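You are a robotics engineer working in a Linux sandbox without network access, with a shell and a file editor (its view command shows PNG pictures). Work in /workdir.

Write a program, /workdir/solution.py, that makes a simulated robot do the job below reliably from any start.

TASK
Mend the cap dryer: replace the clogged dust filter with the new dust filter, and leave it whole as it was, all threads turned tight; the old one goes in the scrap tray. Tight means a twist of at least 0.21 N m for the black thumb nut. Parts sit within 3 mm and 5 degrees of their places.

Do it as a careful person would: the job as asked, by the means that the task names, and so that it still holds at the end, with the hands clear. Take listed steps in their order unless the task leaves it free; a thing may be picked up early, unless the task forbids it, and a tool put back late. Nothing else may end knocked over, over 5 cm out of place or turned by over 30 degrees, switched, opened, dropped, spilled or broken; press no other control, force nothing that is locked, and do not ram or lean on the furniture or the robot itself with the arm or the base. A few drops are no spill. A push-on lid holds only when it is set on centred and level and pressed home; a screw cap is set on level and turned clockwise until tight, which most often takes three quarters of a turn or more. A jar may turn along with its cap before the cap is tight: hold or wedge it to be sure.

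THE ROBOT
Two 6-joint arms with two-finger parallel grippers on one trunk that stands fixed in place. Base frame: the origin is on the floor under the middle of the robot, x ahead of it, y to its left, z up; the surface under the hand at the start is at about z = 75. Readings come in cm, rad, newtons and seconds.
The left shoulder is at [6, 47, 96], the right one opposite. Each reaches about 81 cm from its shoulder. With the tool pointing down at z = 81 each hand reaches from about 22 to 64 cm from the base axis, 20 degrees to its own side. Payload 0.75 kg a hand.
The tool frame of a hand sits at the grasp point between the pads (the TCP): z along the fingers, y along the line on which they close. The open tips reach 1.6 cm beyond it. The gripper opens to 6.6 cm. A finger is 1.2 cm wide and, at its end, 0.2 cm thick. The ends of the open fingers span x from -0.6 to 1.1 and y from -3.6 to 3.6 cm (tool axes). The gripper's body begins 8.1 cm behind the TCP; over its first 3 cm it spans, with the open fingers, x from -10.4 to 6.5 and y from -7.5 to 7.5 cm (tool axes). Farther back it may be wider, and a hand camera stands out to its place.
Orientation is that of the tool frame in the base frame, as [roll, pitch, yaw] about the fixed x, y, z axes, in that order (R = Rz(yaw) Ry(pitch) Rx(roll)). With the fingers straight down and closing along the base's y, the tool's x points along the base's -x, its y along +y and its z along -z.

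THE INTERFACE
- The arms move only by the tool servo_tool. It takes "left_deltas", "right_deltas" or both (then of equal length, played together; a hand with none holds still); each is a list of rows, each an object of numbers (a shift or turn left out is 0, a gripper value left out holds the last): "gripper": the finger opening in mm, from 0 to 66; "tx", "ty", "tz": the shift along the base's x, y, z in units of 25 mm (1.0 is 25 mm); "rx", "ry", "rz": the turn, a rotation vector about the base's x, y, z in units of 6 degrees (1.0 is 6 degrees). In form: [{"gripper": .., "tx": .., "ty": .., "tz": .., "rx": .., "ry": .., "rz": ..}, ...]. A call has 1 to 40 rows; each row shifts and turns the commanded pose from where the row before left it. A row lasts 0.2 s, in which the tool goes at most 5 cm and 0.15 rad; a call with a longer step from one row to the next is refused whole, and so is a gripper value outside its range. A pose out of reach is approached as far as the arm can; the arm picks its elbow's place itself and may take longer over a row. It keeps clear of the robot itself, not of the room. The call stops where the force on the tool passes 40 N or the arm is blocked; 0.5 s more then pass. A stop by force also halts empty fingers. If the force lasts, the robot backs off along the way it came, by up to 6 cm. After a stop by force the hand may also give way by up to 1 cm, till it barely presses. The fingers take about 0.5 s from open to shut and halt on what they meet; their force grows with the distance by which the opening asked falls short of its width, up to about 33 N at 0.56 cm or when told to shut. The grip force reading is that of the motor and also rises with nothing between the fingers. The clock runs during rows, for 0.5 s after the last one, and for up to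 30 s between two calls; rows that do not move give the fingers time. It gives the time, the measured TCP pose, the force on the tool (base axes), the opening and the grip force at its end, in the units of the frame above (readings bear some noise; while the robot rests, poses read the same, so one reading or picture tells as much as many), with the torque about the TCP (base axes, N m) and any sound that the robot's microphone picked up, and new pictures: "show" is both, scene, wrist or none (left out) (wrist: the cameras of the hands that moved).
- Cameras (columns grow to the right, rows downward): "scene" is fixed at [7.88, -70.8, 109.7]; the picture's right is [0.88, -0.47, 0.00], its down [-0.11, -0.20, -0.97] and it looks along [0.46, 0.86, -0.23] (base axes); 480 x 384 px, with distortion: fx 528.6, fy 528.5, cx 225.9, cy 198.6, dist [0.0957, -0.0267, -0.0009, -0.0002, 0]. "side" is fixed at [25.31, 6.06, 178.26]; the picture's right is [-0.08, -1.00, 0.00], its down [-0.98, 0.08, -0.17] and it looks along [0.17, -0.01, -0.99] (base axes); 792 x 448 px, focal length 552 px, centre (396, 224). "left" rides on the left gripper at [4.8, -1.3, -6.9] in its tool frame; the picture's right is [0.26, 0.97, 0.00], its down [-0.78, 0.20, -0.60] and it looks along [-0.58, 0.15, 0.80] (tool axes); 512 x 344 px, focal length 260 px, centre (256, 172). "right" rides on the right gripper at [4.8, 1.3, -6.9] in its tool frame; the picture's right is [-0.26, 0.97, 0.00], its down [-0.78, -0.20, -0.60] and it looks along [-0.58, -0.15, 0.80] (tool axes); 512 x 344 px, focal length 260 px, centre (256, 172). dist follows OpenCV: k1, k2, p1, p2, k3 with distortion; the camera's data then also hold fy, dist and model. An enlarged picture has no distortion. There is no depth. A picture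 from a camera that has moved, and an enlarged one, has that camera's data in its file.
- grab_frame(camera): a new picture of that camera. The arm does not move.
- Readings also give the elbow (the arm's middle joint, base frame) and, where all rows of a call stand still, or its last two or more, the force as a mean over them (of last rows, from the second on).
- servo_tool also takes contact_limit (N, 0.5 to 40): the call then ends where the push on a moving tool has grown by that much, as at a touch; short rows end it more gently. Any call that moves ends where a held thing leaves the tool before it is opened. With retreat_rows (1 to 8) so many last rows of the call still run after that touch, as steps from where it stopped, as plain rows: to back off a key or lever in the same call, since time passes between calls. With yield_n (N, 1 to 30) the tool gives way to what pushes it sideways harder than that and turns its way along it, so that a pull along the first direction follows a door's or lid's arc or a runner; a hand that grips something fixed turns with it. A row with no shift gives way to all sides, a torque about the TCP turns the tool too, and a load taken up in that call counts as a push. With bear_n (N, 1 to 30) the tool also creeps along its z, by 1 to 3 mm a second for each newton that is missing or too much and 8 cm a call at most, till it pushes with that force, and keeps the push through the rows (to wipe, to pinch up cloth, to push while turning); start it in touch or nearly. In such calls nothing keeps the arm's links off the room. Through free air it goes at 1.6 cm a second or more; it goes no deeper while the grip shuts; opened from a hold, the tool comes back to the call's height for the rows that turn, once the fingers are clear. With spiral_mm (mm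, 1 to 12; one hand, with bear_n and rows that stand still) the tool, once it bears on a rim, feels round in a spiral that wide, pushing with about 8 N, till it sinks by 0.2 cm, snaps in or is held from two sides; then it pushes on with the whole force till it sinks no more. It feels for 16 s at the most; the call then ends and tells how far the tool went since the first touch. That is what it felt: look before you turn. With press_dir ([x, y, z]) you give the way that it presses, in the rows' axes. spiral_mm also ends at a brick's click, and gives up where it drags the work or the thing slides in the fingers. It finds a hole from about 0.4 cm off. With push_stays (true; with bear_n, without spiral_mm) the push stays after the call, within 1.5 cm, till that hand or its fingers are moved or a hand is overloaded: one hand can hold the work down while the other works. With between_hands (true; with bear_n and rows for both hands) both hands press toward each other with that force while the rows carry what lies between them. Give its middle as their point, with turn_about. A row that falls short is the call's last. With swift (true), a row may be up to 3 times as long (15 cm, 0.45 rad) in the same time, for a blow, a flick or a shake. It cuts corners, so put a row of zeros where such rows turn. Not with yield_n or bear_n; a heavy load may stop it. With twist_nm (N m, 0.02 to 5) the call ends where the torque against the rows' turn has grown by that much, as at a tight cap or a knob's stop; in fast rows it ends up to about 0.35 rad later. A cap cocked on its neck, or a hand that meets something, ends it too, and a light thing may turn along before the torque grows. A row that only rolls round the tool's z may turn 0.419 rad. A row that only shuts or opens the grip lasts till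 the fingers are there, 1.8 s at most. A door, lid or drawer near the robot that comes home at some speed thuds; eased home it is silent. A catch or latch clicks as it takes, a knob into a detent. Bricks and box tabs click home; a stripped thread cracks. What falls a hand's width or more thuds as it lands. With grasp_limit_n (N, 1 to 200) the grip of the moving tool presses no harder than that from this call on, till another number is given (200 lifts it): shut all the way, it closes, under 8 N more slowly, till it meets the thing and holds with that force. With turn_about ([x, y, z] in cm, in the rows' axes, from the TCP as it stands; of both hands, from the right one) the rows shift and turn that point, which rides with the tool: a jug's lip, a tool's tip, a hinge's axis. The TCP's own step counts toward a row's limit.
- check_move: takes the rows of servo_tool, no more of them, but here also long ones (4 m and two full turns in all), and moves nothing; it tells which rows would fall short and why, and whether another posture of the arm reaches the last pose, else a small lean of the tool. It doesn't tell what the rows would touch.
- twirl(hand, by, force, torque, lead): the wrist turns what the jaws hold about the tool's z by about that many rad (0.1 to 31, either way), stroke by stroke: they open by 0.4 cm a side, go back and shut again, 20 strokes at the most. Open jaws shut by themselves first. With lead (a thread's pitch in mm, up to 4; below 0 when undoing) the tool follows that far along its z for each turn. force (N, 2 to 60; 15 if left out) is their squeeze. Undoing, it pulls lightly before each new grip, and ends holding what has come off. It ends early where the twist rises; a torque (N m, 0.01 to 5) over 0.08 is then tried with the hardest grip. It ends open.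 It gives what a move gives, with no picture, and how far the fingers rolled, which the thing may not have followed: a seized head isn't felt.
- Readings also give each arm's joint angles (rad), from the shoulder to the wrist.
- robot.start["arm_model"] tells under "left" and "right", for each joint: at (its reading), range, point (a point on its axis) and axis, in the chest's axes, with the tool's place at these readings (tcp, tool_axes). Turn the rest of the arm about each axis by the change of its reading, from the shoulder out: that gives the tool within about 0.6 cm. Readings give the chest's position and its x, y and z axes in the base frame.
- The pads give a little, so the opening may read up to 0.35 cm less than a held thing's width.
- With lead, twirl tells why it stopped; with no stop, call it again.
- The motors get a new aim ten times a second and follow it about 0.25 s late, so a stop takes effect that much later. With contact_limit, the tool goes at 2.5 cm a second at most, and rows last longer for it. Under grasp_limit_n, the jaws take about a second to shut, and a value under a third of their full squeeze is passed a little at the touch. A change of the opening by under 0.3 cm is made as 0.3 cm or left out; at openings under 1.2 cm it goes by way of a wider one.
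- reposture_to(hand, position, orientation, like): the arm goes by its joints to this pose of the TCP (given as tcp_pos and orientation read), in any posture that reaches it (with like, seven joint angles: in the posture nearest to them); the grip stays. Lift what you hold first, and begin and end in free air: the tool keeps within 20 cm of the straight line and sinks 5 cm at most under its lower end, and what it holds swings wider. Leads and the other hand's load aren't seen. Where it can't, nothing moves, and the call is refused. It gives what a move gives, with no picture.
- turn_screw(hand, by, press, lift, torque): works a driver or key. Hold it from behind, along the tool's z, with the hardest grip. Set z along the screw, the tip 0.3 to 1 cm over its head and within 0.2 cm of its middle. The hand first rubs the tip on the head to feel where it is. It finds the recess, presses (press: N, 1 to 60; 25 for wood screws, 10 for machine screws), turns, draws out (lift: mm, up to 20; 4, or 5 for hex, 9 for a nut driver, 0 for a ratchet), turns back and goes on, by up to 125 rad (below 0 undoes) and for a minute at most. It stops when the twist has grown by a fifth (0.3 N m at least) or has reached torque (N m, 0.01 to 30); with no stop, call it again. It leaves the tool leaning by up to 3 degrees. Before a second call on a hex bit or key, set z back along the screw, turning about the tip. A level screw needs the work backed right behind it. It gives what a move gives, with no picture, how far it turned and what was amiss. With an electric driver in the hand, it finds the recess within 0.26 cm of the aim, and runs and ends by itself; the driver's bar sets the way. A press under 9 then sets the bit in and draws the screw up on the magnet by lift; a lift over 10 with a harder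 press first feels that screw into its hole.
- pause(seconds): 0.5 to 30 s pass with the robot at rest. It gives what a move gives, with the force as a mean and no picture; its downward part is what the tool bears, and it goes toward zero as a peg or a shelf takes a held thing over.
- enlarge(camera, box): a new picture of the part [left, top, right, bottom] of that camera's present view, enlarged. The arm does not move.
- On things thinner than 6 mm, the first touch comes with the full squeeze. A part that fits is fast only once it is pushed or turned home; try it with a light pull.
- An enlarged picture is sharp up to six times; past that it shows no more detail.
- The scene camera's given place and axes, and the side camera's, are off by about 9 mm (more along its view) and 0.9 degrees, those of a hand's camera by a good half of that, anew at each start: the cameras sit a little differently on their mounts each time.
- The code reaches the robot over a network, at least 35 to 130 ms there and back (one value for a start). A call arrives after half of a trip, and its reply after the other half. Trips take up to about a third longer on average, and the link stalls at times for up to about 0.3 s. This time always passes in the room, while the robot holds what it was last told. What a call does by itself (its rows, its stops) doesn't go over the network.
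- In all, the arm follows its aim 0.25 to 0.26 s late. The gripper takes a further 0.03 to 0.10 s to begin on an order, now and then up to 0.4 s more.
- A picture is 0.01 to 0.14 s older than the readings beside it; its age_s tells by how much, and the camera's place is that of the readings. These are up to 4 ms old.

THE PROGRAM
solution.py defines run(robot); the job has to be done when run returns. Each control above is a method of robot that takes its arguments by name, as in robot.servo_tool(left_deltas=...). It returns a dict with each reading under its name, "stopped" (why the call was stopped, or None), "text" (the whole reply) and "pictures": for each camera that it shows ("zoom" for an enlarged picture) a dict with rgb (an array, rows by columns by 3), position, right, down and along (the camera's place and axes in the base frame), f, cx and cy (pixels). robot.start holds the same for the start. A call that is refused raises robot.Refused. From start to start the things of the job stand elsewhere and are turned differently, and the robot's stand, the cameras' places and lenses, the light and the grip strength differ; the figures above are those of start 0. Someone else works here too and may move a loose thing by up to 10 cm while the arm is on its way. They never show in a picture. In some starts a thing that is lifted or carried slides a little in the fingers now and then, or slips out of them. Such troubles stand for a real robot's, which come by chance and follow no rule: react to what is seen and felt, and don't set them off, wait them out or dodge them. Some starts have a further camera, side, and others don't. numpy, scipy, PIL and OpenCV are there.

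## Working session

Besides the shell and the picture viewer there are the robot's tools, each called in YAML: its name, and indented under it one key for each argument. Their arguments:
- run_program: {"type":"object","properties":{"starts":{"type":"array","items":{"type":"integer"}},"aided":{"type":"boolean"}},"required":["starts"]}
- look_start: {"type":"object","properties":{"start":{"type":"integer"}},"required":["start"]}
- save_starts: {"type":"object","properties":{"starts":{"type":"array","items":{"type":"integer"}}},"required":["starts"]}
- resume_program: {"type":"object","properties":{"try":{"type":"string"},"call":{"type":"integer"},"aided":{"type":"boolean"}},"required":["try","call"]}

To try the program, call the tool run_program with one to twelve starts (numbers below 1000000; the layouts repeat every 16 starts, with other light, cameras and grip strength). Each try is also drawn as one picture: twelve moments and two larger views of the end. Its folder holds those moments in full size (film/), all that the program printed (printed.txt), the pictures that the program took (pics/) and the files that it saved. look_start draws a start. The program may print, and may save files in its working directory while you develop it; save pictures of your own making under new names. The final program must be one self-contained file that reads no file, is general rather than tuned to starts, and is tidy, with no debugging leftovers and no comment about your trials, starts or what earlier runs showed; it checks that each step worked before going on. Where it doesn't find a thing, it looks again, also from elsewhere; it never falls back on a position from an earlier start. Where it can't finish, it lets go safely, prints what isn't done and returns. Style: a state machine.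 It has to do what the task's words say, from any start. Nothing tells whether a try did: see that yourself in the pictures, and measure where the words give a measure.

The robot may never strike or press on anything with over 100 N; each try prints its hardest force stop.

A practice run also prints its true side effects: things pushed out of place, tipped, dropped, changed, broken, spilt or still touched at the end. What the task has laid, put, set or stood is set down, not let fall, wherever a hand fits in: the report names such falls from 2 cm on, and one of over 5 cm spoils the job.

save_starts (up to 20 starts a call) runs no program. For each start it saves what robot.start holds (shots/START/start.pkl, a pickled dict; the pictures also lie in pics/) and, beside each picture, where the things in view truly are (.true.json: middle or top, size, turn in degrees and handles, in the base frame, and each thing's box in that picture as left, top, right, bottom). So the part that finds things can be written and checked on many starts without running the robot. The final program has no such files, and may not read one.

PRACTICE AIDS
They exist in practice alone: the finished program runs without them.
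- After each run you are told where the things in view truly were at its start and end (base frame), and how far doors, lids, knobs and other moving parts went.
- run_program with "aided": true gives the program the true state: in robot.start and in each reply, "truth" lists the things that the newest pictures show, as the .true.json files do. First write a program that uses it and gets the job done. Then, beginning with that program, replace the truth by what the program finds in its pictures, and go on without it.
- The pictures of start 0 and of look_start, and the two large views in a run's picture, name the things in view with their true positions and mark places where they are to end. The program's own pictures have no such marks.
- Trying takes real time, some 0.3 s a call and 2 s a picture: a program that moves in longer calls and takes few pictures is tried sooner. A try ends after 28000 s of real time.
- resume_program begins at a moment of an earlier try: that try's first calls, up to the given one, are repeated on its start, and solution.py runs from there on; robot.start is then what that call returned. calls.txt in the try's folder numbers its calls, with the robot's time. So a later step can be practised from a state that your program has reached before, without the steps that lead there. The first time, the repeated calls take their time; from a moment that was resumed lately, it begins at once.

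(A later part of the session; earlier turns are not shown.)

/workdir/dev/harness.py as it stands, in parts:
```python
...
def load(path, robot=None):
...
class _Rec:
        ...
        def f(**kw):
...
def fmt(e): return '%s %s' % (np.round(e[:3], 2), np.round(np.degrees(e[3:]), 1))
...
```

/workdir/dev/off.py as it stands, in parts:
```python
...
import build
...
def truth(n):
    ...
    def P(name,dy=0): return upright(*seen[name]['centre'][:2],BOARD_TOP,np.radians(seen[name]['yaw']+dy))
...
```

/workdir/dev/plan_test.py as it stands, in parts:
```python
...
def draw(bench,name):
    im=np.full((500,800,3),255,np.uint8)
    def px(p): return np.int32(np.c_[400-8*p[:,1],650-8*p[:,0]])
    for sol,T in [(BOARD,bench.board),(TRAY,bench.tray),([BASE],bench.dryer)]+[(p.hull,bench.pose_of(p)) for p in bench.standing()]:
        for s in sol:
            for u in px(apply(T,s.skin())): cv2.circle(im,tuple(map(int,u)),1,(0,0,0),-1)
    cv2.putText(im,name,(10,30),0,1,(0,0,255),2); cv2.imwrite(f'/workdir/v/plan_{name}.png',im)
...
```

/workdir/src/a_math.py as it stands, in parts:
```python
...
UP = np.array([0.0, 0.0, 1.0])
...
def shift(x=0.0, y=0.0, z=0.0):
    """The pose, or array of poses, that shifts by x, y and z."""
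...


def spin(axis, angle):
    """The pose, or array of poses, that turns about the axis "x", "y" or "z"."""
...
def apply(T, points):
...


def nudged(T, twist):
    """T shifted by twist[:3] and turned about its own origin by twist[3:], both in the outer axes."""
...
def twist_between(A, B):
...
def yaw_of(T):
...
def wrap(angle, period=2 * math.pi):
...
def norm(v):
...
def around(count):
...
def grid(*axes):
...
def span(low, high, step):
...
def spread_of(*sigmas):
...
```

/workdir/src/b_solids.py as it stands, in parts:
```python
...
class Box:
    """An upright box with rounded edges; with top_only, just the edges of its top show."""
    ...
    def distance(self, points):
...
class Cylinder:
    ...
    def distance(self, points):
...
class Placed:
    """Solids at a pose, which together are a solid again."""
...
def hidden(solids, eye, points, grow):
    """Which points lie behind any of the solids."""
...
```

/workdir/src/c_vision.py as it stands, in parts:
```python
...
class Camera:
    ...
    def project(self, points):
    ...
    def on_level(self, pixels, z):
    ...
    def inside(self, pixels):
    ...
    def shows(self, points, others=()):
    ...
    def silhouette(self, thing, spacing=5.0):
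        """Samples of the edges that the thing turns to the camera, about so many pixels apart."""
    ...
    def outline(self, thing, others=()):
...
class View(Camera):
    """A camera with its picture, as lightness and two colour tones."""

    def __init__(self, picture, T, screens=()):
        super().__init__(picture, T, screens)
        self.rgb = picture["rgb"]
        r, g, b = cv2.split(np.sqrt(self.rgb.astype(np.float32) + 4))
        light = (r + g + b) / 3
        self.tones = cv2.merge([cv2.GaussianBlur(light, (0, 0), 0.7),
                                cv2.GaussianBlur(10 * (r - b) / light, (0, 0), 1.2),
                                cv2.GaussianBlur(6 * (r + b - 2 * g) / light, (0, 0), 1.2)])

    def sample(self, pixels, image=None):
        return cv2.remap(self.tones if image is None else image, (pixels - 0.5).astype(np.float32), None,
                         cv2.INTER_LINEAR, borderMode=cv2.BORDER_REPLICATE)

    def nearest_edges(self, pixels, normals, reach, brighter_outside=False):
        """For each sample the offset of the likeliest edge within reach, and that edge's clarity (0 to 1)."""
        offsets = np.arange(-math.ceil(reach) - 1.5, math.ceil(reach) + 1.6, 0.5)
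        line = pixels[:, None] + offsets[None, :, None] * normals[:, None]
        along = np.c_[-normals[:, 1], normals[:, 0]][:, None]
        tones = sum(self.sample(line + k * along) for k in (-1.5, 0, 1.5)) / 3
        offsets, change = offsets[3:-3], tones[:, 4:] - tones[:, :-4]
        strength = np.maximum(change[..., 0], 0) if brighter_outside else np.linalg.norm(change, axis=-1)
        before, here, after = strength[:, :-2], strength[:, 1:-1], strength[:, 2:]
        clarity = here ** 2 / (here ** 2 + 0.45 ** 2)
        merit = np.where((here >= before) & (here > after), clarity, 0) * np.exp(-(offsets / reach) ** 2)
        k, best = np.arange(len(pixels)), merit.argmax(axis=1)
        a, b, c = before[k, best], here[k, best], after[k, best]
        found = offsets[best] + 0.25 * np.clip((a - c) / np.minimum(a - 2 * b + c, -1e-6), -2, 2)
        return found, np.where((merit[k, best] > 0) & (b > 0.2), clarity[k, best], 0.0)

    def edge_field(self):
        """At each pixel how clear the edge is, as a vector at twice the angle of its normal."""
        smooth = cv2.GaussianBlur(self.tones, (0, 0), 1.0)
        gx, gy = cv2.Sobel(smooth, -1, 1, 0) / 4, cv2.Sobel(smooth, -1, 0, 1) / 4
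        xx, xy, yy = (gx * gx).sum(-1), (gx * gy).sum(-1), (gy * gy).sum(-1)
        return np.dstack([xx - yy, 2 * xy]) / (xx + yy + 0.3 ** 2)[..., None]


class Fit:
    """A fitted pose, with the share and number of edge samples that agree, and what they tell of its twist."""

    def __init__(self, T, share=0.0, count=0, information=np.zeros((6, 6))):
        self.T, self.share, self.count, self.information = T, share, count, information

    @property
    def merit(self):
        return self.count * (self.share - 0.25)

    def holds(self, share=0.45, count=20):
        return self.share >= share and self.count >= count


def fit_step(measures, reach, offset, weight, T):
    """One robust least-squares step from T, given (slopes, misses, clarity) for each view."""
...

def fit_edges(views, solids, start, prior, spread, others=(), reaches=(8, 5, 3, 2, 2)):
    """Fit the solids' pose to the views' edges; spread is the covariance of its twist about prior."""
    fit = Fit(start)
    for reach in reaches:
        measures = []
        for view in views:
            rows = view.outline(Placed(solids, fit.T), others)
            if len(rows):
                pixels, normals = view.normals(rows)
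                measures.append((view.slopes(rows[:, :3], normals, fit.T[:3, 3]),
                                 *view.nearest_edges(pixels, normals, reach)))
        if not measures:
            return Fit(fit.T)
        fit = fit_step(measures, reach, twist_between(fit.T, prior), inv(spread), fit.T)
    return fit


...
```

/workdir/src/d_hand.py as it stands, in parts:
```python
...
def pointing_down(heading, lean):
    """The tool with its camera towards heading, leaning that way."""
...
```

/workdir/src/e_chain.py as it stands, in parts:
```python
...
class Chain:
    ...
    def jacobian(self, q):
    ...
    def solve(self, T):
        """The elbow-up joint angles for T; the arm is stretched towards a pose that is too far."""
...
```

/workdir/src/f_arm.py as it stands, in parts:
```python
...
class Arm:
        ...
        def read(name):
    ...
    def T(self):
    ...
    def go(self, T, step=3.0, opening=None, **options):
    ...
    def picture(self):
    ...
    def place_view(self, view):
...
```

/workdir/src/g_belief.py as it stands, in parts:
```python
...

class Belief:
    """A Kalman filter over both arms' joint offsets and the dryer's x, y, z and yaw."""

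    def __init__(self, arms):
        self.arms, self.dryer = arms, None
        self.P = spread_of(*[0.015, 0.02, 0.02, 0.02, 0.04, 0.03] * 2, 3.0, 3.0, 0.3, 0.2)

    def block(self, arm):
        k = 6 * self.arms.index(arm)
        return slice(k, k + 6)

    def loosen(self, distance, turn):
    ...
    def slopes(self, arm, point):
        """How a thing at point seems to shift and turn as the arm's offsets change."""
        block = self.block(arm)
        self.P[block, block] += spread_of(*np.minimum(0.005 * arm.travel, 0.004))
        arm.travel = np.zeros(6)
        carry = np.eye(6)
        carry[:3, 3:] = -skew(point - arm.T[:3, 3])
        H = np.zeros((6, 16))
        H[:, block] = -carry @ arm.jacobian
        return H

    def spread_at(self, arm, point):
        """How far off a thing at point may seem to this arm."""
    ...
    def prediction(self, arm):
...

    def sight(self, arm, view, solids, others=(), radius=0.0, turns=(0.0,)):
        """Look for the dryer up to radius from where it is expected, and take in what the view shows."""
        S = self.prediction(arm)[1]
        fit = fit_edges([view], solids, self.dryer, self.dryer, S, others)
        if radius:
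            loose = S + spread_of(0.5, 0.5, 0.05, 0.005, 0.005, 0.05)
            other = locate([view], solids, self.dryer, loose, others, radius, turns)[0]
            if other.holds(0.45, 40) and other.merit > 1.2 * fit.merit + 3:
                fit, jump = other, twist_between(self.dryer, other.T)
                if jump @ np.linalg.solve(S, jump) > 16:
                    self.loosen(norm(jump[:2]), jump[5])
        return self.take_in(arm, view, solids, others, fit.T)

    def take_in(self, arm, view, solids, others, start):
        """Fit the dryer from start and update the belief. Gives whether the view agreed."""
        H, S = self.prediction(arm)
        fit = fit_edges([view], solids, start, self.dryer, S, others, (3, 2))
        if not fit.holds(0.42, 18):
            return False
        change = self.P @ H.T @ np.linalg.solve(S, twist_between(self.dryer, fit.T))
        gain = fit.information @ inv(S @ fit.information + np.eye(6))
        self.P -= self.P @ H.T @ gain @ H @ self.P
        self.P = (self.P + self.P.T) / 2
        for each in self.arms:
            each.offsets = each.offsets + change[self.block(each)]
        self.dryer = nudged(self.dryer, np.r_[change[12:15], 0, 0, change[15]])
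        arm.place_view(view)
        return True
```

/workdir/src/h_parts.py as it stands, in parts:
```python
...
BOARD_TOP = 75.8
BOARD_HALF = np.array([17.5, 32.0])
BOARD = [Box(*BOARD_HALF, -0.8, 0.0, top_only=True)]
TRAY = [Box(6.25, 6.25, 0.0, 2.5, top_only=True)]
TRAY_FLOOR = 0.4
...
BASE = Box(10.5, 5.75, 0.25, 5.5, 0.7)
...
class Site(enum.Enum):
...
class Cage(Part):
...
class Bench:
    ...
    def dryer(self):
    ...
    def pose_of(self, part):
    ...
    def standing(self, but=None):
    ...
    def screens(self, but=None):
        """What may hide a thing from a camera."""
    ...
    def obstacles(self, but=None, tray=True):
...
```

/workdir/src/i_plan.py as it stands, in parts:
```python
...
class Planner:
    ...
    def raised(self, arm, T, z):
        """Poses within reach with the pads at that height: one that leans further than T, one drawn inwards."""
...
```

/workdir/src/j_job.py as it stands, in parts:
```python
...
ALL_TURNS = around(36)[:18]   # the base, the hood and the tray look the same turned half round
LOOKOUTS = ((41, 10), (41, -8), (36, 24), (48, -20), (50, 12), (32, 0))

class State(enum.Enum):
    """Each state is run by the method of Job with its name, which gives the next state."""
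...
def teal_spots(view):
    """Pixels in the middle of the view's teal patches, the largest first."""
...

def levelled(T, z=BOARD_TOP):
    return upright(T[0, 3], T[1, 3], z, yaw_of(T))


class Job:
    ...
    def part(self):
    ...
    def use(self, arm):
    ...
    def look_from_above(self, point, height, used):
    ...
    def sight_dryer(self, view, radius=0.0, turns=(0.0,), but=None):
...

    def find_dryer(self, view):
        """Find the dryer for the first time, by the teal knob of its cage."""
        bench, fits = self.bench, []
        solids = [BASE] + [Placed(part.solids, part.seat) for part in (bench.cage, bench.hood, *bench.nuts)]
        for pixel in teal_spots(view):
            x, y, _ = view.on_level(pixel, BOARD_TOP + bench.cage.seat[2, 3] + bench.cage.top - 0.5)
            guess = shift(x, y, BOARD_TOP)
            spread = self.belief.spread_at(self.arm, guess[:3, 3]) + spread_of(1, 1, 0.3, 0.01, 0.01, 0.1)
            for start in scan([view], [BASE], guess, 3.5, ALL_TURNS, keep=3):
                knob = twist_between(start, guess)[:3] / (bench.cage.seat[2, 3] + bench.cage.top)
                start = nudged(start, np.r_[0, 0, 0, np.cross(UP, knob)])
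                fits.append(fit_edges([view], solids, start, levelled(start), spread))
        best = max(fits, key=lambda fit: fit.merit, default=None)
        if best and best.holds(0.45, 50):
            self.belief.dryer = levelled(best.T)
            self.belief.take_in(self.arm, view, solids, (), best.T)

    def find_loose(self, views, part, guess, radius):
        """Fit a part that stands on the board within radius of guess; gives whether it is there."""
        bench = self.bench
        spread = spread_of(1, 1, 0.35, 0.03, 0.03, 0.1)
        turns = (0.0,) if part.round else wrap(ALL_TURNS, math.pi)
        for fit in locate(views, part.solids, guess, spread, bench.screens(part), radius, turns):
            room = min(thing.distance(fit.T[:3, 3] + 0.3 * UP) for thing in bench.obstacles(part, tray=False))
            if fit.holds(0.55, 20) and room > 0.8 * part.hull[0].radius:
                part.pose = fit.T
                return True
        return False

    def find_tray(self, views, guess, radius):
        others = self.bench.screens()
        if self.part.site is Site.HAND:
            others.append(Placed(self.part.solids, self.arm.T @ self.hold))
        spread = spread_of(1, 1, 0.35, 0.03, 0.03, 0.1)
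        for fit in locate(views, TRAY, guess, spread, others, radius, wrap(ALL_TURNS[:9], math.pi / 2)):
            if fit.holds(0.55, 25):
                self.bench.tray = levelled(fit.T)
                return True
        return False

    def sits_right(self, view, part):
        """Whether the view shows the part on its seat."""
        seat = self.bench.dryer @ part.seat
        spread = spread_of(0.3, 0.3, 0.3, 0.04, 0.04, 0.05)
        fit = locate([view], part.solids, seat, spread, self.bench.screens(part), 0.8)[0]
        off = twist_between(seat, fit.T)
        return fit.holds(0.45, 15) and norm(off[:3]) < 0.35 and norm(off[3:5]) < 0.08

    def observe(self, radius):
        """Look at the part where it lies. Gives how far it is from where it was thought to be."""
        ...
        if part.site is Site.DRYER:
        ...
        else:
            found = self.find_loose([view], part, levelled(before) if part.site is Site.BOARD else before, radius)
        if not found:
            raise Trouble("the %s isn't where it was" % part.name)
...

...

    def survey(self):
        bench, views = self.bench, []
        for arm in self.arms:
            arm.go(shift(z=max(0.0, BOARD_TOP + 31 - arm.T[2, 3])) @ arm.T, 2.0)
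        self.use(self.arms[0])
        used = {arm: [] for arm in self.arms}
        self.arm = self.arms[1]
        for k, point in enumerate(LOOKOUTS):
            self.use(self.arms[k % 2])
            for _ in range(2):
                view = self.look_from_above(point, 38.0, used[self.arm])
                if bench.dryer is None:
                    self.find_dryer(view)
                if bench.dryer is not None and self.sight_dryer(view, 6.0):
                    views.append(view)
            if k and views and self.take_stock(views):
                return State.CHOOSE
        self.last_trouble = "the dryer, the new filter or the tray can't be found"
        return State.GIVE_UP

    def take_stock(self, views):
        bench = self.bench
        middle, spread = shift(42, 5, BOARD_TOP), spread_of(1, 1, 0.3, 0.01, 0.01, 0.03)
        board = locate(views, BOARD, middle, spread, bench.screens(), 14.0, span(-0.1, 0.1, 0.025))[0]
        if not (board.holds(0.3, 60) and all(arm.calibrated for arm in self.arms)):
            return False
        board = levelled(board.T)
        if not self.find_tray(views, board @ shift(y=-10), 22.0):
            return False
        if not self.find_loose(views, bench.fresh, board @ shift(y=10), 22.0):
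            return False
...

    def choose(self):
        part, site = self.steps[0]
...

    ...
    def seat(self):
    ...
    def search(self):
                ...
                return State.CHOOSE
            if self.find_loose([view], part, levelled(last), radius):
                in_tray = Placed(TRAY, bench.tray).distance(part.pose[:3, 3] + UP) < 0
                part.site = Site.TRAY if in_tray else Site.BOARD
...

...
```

```bash
cd /workdir && python3 - <<'E'
s=open('src/c_vision.py').read()
old=s[s.index("        tones = sum(self.sample(line + k * along)"):s.index("    def edge_field")]
new='''        left, middle, right = (self.sample(line + k * along) for k in (-1.5, 0, 1.5))
        tones = (left + middle + right) / 3
        offsets, change = offsets[3:-3], tones[:, 4:] - tones[:, :-4]
        strength = np.maximum(change[..., 0], 0) if brighter_outside else np.linalg.norm(change, axis=-1)
        before, here, after = strength[:, :-2], strength[:, 1:-1], strength[:, 2:]
        slant = 0.6 * np.linalg.norm(right - left, axis=-1)[:, 3:-3]
        clarity = np.maximum(here ** 2 - slant ** 2, 0) / (here ** 2 + slant ** 2 + 0.45 ** 2)
        merit = np.where((here >= before) & (here > after), clarity, 0) * np.exp(-(offsets / reach) ** 2)
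        k, best = np.arange(len(pixels)), merit.argmax(axis=1)
        a, b, c = before[k, best], here[k, best], after[k, best]
        found = offsets[best] + 0.25 * np.clip((a - c) / np.minimum(a - 2 * b + c, -1e-6), -2, 2)
        return found, np.where((merit[k, best] > 0) & (b > 0.2), clarity[k, best], 0.0)

    def agreement(self, points, normals):
        """How well each set of points lies on edges that have these normals."""
        pixels, (nx, ny) = self.project(points)[0], normals.T
        edges = self.sample(pixels, self.field)
        along = np.maximum(edges[..., 0] * (nx * nx - ny * ny) + edges[..., 1] * 2 * nx * ny, 0)
        return ((along - 0.2) * self.inside(pixels)).sum(axis=-1)

'''
s=s.replace(old,new)
old=s[s.index("    def edge_field"):s.index("class Fit:")]
s=s.replace(old,"\n")
s=s.replace('''        self.rgb = picture["rgb"]
''','''        self.rgb = picture["rgb"]
''')
s=s.replace('''                                cv2.GaussianBlur(6 * (r + b - 2 * g) / light, (0, 0), 1.2)])
''','''                                cv2.GaussianBlur(6 * (r + b - 2 * g) / light, (0, 0), 1.2)])
        smooth = cv2.GaussianBlur(self.tones, (0, 0), 1.0)
        gx, gy = cv2.Sobel(smooth, -1, 1, 0) / 4, cv2.Sobel(smooth, -1, 0, 1) / 4
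        xx, xy, yy = (gx * gx).sum(-1), (gx * gy).sum(-1), (gy * gy).sum(-1)
        self.field = np.dstack([xx - yy, 2 * xy]) / (xx + yy + 0.3 ** 2)[..., None]
''')
s=s.replace('''    """A camera with its picture, as lightness and two colour tones."""''','''    """A camera with its picture: as lightness and two colour tones, and as a field of edges at twice their angle."""''')
a=s.index("def fit_edges(")
s=s[:a]+'''def fit_edges(view, solids, start, prior, spread, others=(), reaches=(6, 4, 3, 2, 2)):
    """Fit the solids' pose to the view's edges; spread is the covariance of its twist about prior."""
    fit = Fit(start)
    for reach in reaches:
        rows = view.outline(Placed(solids, fit.T), others)
        if not len(rows):
            return Fit(fit.T)
        pixels, normals = view.normals(rows)
        measure = (view.slopes(rows[:, :3], normals, fit.T[:3, 3]), *view.nearest_edges(pixels, normals, reach))
        fit = fit_step([measure], reach, twist_between(fit.T, prior), inv(spread), fit.T)
    return fit


def sketch(view, solids, T, others):
    """Unhidden edge samples of the solids, in the picture or not, and their normals."""
    rows = view.silhouette(Placed(solids, T), 7.0)
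    rows = rows[~hidden(list(others) + view.screens, view.eye, rows[:, :3], 0.0)]
    return rows[:, :3], view.normals(rows)[1]


def scan(view, solids, guess, radius, turns=(0.0,), others=(), keep=4):
    """The poses, up to radius beside guess and turned by any of turns, whose outlines lie best on edges."""
    step = 2.5 * norm(view.eye - guess[:3, 3]) / view.f
    axis = step * np.arange(-int(radius / step), int(radius / step) + 1)
    moves = grid(axis, axis, [0.0])
    tiles = np.round(moves / 8) * 8
    score = np.zeros((len(turns), len(moves)))
    for tile in np.unique(tiles, axis=0):
        members = (tiles == tile).all(axis=1)
        for k, turn in enumerate(turns):
            points, normals = sketch(view, solids, shift(*tile) @ guess @ spin("z", turn), others)
            if len(points):
                score[k, members] = view.agreement(points + (moves[members] - tile)[:, None], normals)
    best = score.max(axis=0)
    plane = best.reshape(len(axis), -1)
    peaks = np.flatnonzero(plane >= cv2.dilate(plane, np.ones((5, 5), np.uint8)))
    return [shift(*moves[k]) @ guess @ spin("z", turns[score[:, k].argmax()])
            for k in peaks[np.argsort(-best[peaks])[:keep]]]


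def likely_poses(view, solids, guess, spread, others=(), keep=3):
    """Of many poses drawn from the spread about guess, those whose outlines lie best on edges."""
    points, normals = sketch(view, solids, guess, others)
    if not len(points):
        return []
    draws = np.random.default_rng(0).standard_normal((4000, 6)) @ np.linalg.cholesky(spread).T

    def scores(twists):
        moved = points + twists[:, None, :3] + np.cross(twists[:, None, 3:], points - guess[:3, 3])
        return view.agreement(moved, normals)

    twists = 1.3 * draws
    for scale in (0.4, 0.15):
        twists = (twists[np.argsort(-scores(twists))[:8], None] + scale * draws[:1600].reshape(8, -1, 6)).reshape(-1, 6)
    merit = scores(twists).reshape(8, -1)
    best = twists.reshape(8, -1, 6)[np.arange(8), merit.argmax(axis=1)]
    return [nudged(guess, twist) for twist in best[np.argsort(-merit.max(axis=1))[:keep]]]


def locate(view, solids, guess, spread, others=(), radius=0.0, turns=(0.0,)):
    """Fits of the solids within the spread about guess, and from a scan round it, the best first."""
    fits = [fit_edges(view, solids, start, guess, spread, others)
            for start in [guess] + likely_poses(view, solids, guess, spread, others)]
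    if radius:
        fits += [fit_edges(view, solids, start, start, spread, others)
                 for start in scan(view, solids, guess, radius, turns, others)]
    return sorted(fits, key=lambda fit: -fit.merit)


def find_patch(views, likeness, half, guess, radius, turns, others=()):
    """The level rectangle of that half size, near guess, that best covers what has the likeness (1, not -1)."""
    step, reach = 0.4, radius + 1.1 * max(half) + 4
    axis = np.arange(-reach, reach, step)
    inner, outer = (tuple(2 * round(h / step) + 1 for h in half[::-1] + rim) for rim in (0.0, 2.0))
    best = (-np.inf,)
    for turn in turns:
        frame = guess @ spin("z", turn)
        points = apply(frame, grid(axis, axis, [0.0]))
        votes, seen = np.zeros((2, len(points)))
        for view in views:
            shown = view.shows(points, others)
            pixels = view.project(points[shown])[0].astype(int)
            votes[shown] += likeness(view, view.tones[pixels[:, 1], pixels[:, 0]])
            seen += shown
        votes = (votes / np.maximum(seen, 1)).reshape(len(axis), -1)
        within, beyond = (cv2.boxFilter(votes, -1, size, normalize=False) for size in (inner, outer))
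        away = np.hypot(axis[:, None], axis)
        score = np.where(away < radius, 2 * within - beyond - away, -np.inf)
        i, j = np.unravel_index(score.argmax(), score.shape)
        if score[i, j] > best[0]:
            best = (score[i, j], frame @ shift(axis[i], axis[j]), within[i, j] / np.prod(inner))
    return best[1:]
'''
open('src/c_vision.py','w').write(s)

s=open('src/g_belief.py').read()
s=s.replace('''        self.P = spread_of(*[0.015, 0.02, 0.02, 0.02, 0.04, 0.03] * 2, 3.0, 3.0, 0.3, 0.2)
''','''        self.P = spread_of(*[0.02, 0.025, 0.04, 0.04, 0.04, 0.04] * 2, 3.0, 3.0, 0.2, 0.2)
        for arm in arms:   # the offsets turn the hand by degrees, but move its tips by millimetres only
            tool = shift(38, 10 * arm.side, 95) @ pointing_down(math.pi, 0.0)
            block, J = self.block(arm), arm.chain.jacobian(arm.chain.solve(tool))[:3]
            self.P[block, block] = inv(inv(self.P[block, block]) + J.T @ J / 0.4 ** 2)
''')
s=s.replace('''        self.P[block, block] += spread_of(*np.minimum(0.005 * arm.travel, 0.004))
''','''        self.P[block, block] += spread_of(*DRIFT * min(norm(arm.travel), 1.0))
''')
s=s.replace('''

class Belief:''','''
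DRIFT = np.array([0.003, 0.004, 0.006, 0.007, 0.007, 0.012])   # of the joint offsets, over a long move


class Belief:''')
a=s.index("    def sight(");b=s.index("    def take_in")
s=s[:a]+'''    def sight(self, arm, view, solids, others=(), radius=0.0, turns=(0.0,)):
        """Look for the dryer up to radius from where it is expected, and take in what the view shows."""
        S = self.prediction(arm)[1]
        fit = locate(view, solids, self.dryer, S, others)[0]
        if radius:
            loose = S + spread_of(0.5, 0.5, 0.05, 0.005, 0.005, 0.04)
            other = locate(view, solids, self.dryer, loose, others, radius, turns)[0]
            if other.holds(0.45, 40) and other.merit > 1.15 * fit.merit + 3:
                fit, jump = other, twist_between(self.dryer, other.T)
                if jump @ np.linalg.solve(S, jump) > 16:
                    self.loosen(norm(jump[:2]), jump[5])
        return self.take_in(arm, view, solids, others, fit.T)

'''+s[b:]
s=s.replace("fit_edges([view],","fit_edges(view,")
open('src/g_belief.py','w').write(s)

s=open('src/j_job.py').read()
s=s.replace("locate([view],","locate(view,").replace("fit_edges([view],","fit_edges(view,").replace("scan([view],","scan(view,")
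old=s[s.index("    def find_dryer"):s.index("    def sits_right")]
new='''    def find_dryer(self, view):
        """Find the dryer for the first time, by the teal knob of its cage."""
        bench, fits = self.bench, []
        solids = [BASE] + [Placed(part.solids, part.seat) for part in (bench.cage, bench.hood, *bench.nuts)]
        knob = bench.cage.seat[2, 3] + bench.cage.top - 0.5
        for pixel in teal_spots(view):
            guess = shift(*view.on_level(pixel, BOARD_TOP + knob)[:2], BOARD_TOP)
            spread = self.belief.spread_at(self.arm, guess[:3, 3]) + spread_of(0.6, 0.6, 0.2, 0.01, 0.01, 0.05)
            for start in scan(view, [BASE], guess, 3.5, ALL_TURNS, keep=3):
                start = nudged(start, np.r_[0, 0, 0, np.cross(UP, twist_between(start, guess)[:3]) / knob])
                near = locate(view, solids, start, 0.2 * spread)[0]
                fits.append(fit_edges(view, solids, near.T, guess @ spin("z", yaw_of(near.T)), spread))
        best = max(fits, key=lambda fit: fit.merit, default=None)
        if best and best.holds(0.5, 120):
            self.belief.dryer = levelled(best.T)
            if not self.belief.take_in(self.arm, view, solids, (), best.T):
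                self.belief.dryer = None

    def find_loose(self, view, part, guess, radius):
        """The fit of a part that stands within radius of guess, or None."""
        bench = self.bench
        spread = spread_of(0.5, 0.5, 0.35, 0.03, 0.03, 0.1)
        turns = (0.0,) if part.round else wrap(ALL_TURNS, math.pi)
        for fit in locate(view, part.solids, guess, spread, bench.screens(part), radius, turns):
            room = min(thing.distance(fit.T[:3, 3] + 0.3 * UP) for thing in bench.obstacles(part, tray=False))
            if fit.holds(0.55, 20) and room > 0.8 * part.hull[0].radius:
                return fit
        return None

    def find_tray(self, views, guess, radius):
        others = [Placed(part.hull, self.bench.pose_of(part)) for part in self.bench.standing()]
        if self.part.site is Site.HAND:
            others.append(Placed(self.part.hull, self.arm.T @ self.hold))
        tray, cover = find_patch(views, redness, TRAY[0].half[:2], levelled(guess, BOARD_TOP + 2), radius,
                                 wrap(ALL_TURNS[:9], math.pi / 2), others)
        if cover > 0.25:
            self.bench.tray = levelled(tray)
        return cover > 0.25

    def find_board(self, views):
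        """The board is the patch that has the colour round the dryer's foot."""
        things = [Placed([BASE], self.bench.dryer), Placed(Cage.hull, self.bench.pose_of(self.bench.cage))]
        ring = apply(self.bench.dryer, np.c_[13 * np.cos(around(90)), 9 * np.sin(around(90)), np.zeros(90)])
        colours = {view: np.median(view.sample(view.project(ring[view.shows(ring, things)])[0][None])[0], axis=0)
                   for view in views if view.shows(ring, things).sum() > 10}

        def likeness(view, tones):
            return np.where(np.linalg.norm((tones - colours[view])[:, 1:], axis=1) < 0.6, 1.0, -1.0)

        board, cover = find_patch(colours, likeness, BOARD_HALF, shift(42, 5, BOARD_TOP), 18.0,
                                  span(-0.12, 0.12, 0.02), things)
        return board if cover > 0.45 else None

'''
s=s.replace(old,new)
s=s.replace('''def levelled(''','''def redness(view, tones):
    return np.where((tones[:, 1] > 2.0) & (tones[:, 2] > 0.9), 1.0, -1.0)


def levelled(''')
old=s[s.index("    def survey"):s.index("    def choose")]
new='''    def survey(self):
        bench, views, used = self.bench, {arm: [] for arm in self.arms}, {arm: [] for arm in self.arms}
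        for self.arm in self.arms:
            self.arm.go(self.planner.raised(self.arm, self.arm.T, BOARD_TOP + 30)[1], 2.0)
        for k, point in enumerate(LOOKOUTS):
            self.use(self.arms[k % 2])
            for _ in range(2):
                aim = point if bench.dryer is None or views[self.arm] else bench.dryer[:2, 3]
                view = self.look_from_above(aim, 38.0, used[self.arm])
                if bench.dryer is None:
                    self.find_dryer(view)
                if bench.dryer is not None and self.sight_dryer(view, 3.0):
                    views[self.arm].append(view)
            if all(views[arm] and arm.calibrated for arm in self.arms) and self.take_stock(sum(views.values(), [])):
                return State.CHOOSE
        self.last_trouble = "the dryer, the new filter or the tray can't be found"
        return State.GIVE_UP

    def take_stock(self, views):
        bench, board = self.bench, self.find_board(views)
        if board is None or not self.find_tray(views, board, 34.0):
            return False
        fits = [self.find_loose(view, bench.fresh, board, 32.0) for view in views]
        fits = [fit for fit in fits if fit and fit.holds(0.65, 40)]
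        if fits:
            bench.fresh.pose = max(fits, key=lambda fit: fit.merit).T
            bench.board, bench.fresh.site = board, Site.BOARD
        return bool(fits)

'''
s=s.replace(old,new)
s=s.replace('''            found = self.find_loose([view], part, levelled(before) if part.site is Site.BOARD else before, radius)
''','''            found = self.find_loose(view, part, levelled(before) if part.site is Site.BOARD else before, radius)
            part.pose = found.T if found else before
''')
s=s.replace('''            if self.find_loose([view], part, levelled(last), radius):
''','''            fit = self.find_loose(view, part, levelled(last), radius)
            if fit:
                part.pose = fit.T
''')
s=s.replace("LOOKOUTS = ((41, 10), (41, -8), (36, 24), (48, -20), (50, 12), (32, 0))","LOOKOUTS = ((40, 16), (45, -8), (34, 26), (48, -18), (48, 12), (32, 0))")
open('src/j_job.py','w').write(s)
s=open('src/h_parts.py').read()
s=s.replace("BOARD = [Box(*BOARD_HALF, -0.8, 0.0, top_only=True)]\n","").replace("TRAY = [Box(6.25, 6.25, 0.0, 2.5, top_only=True)]","TRAY = [Box(6.25, 6.25, 0.0, 2.5)]")
open('src/h_parts.py','w').write(s)
s=open('dev/plan_test.py').read()
s=s.replace("(BOARD,bench.board)","([Box(*BOARD_HALF,-.8,0)],bench.board)")
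open('dev/plan_test.py','w').write(s)
E
cat >> dev/off.py <<'E'
def fresh_view(v):
    w=View(dict(rgb=v.rgb,f=v.f,cx=v.centre[0],cy=v.centre[1]),v.T,v.screens); return w
E
cat > dev/t2.py <<'E'
exec(open('/workdir/dev/off.py').read())
TT=pickle.load(open('/workdir/v/true_tools.pkl','rb'))
for run in ('027_start4','027_start0','027_start3'):
    n=int(run.split('start')[1]); t=truth(n); D=t['dryer']; vs=[]
    for k,v,job in views(run):
        v=fresh_view(v); a=job.arm
        for x in job.arms: x.offsets=np.zeros(6); x.travel=np.zeros(6)
        job.belief.__init__(job.arms); a.place_view(v); rel=inv(D)@TT[run,k]
        def err():
            if job.bench.dryer is None: return 'none'
            E=job.bench.dryer@spin('z',np.pi*round((yaw_of(D)-yaw_of(job.bench.dryer))/np.pi))
            return fmt(twist_between(D,TT[run,k]@inv(a.T)@E))
        t0=time.time(); job.find_dryer(v); e1=err(); t1=time.time()-t0
        for x in job.arms: x.offsets=np.zeros(6)
        job.belief.__init__(job.arms); job.belief.dryer=D.copy(); job.belief.P[12:,12:]=spread_of(.4,.4,.2,.02); a.place_view(v)
        t0=time.time(); ok=job.sight_dryer(v,3.0)
        print(n,k,'find',e1,'%.1fs'%t1,' | sight',ok,err(),'%.1fs'%(time.time()-t0)); vs.append(v)
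    t0=time.time(); B=job.find_board(vs[:4]); print('board',B is not None and fmt(twist_between(t['board'],B)),time.time()-t0)
    t0=time.time(); print('tray',job.find_tray(vs[:4],t['board'],34),fmt(twist_between(t['tray'],job.bench.tray)),time.time()-t0)
    job.bench.fresh.site=None
    for v in vs[:6]:
        t0=time.time(); f=job.find_loose(v,job.bench.fresh,t['board'],32); print('  filter',f and ('%.2f/%d'%(f.share,f.count),(f.T-t['fresh'])[:3,3]),'%.1f'%(time.time()-t0))
E
python3 dev/t2.py
```

```text
4 12 find [ 0.06  0.01 -0.07] [ 0.  -0.3  0.1] 2.3s  | sight True [ 0.07 -0.01 -0.02] [ 0.  -0.3  0.1] 1.6s
4 15 find [ 0.04 -0.02  0.1 ] [-0.1 -0.1  0.5] 2.1s  | sight True [ 0.05 -0.04  0.11] [-0.1 -0.1  0.5] 1.7s
4 25 find none 0.0s  | sight True [ 0.   -0.09  0.12] [-0.3 -0.7  0.6] 1.3s
4 30 find none 0.0s  | sight True [ 0.08 -0.06  0.19] [ 0.  -0.2  0.2] 1.3s
4 34 find none 0.0s  | sight True [ 0.05 -0.04  0.08] [ 0.1 -0.2  0.6] 1.0s
4 37 find [0.04 0.   0.1 ] [-1.3 -0.2  0.4] 1.7s  | sight True [0.02 0.01 0.06] [-0.  -0.   0.4] 1.2s
4 41 find none 0.0s  | sight True [ 0.05 -0.15  0.25] [ 0.1 -0.7  0.5] 0.7s
4 44 find none 0.0s  | sight True [ 0.11 -0.2   0.27] [ 0.1 -0.3  0.4] 1.2s
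4 48 find none 0.0s  | sight True [0.13 0.02 0.18] [ 0.  -0.3  0.3] 1.0s
4 51 find [0.16 0.   0.17] [-0.4  0.9  0.6] 1.5s  | sight True [ 0.18 -0.01  0.19] [-0.4  0.8  0.6] 1.1s
4 55 find [ 0.05  0.   -0.12] [-0.2 -0.1  0.2] 1.8s  | sight True [ 0.06 -0.   -0.07] [-0.1 -0.2  0.2] 1.3s
4 58 find [ 0.04 -0.03  0.05] [ 0.  -0.2  0.1] 1.7s  | sight True [ 0.04 -0.04  0.04] [-0.1 -0.2  0.1] 1.2s
board [-0.2  0.4  0. ] [0. 0. 0.] 7.511773347854614
tray True [0.12 0.02 0.  ] [ 0.  0. 90.] 5.007528781890869
  filter ('0.59/57', array([ 0.06, -0.06, -0.05])) 0.7
  filter ('0.57/55', array([ 0.26, -0.03, -0.02])) 0.6
  filter None 0.6
  filter None 0.6
  filter ('0.72/76', array([ 0.1 , -0.14, -0.06])) 0.6
  filter ('0.63/62', array([-0.11, -0.32, -0.01])) 0.6
0 12 find [0.01 0.03 0.06] [ 0.  -0.1  0.1] 2.1s  | sight True [-0.01  0.04  0.11] [ 0.  -0.1  0.1] 1.4s
0 16 find none 0.0s  | sight True [-0.04  0.03  0.13] [ 0.  -0.1 -0. ] 1.1s
0 26 find [-0.04 -0.03  0.07] [ 0.6 -0.1 -0.1] 1.5s  | sight True [-0.05 -0.04  0.1 ] [ 0.  -0.1 -0. ] 1.1s
0 30 find none 0.0s  | sight True [0.08 0.03 0.14] [ 0.1 -0.3 -0.1] 1.9s
board [ 0.22 -0.44  0.  ] [0.  0.  1.1] 8.639724016189575
tray True [-0.18  0.02  0.  ] [ 0.  0. 90.] 5.328162670135498
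  filter ('0.81/78', array([ 0.15, -0.07, -0.04])) 0.6
  filter None 0.6
  filter None 0.6
  filter None 0.7
3 12 find none 0.0s  | sight True [-0.04  0.06  0.4 ] [-1.3  0.5 -0. ] 1.7s
3 15 find none 0.0s  | sight True [-0.05 -0.02  0.1 ] [-1.2  0.3 -0.1] 1.8s
3 25 find [-0.02 -0.05  0.09] [-0.1  0.  -0.1] 2.8s  | sight True [-0.02 -0.07  0.1 ] [-0.1  0.  -0.1] 2.0s
3 29 find [ 0.01 -0.02  0.06] [-0.   0.1 -0.4] 2.9s  | sight True [0.01 0.01 0.09] [-0.1  0.  -0.4] 2.1s
board [0.25 0.23 0.  ] [0.  0.  0.1] 6.866225004196167
tray True [-0.05  0.1   0.  ] [ 0.  0. 90.] 6.134459972381592
  filter ('0.92/94', array([0.42, 0.53, 0.01])) 0.9
  filter ('0.99/104', array([0.29, 0.49, 0.29])) 0.8
  filter ('0.93/69', array([-0.38,  0.13,  0.03])) 0.9
  filter None 1.2
```

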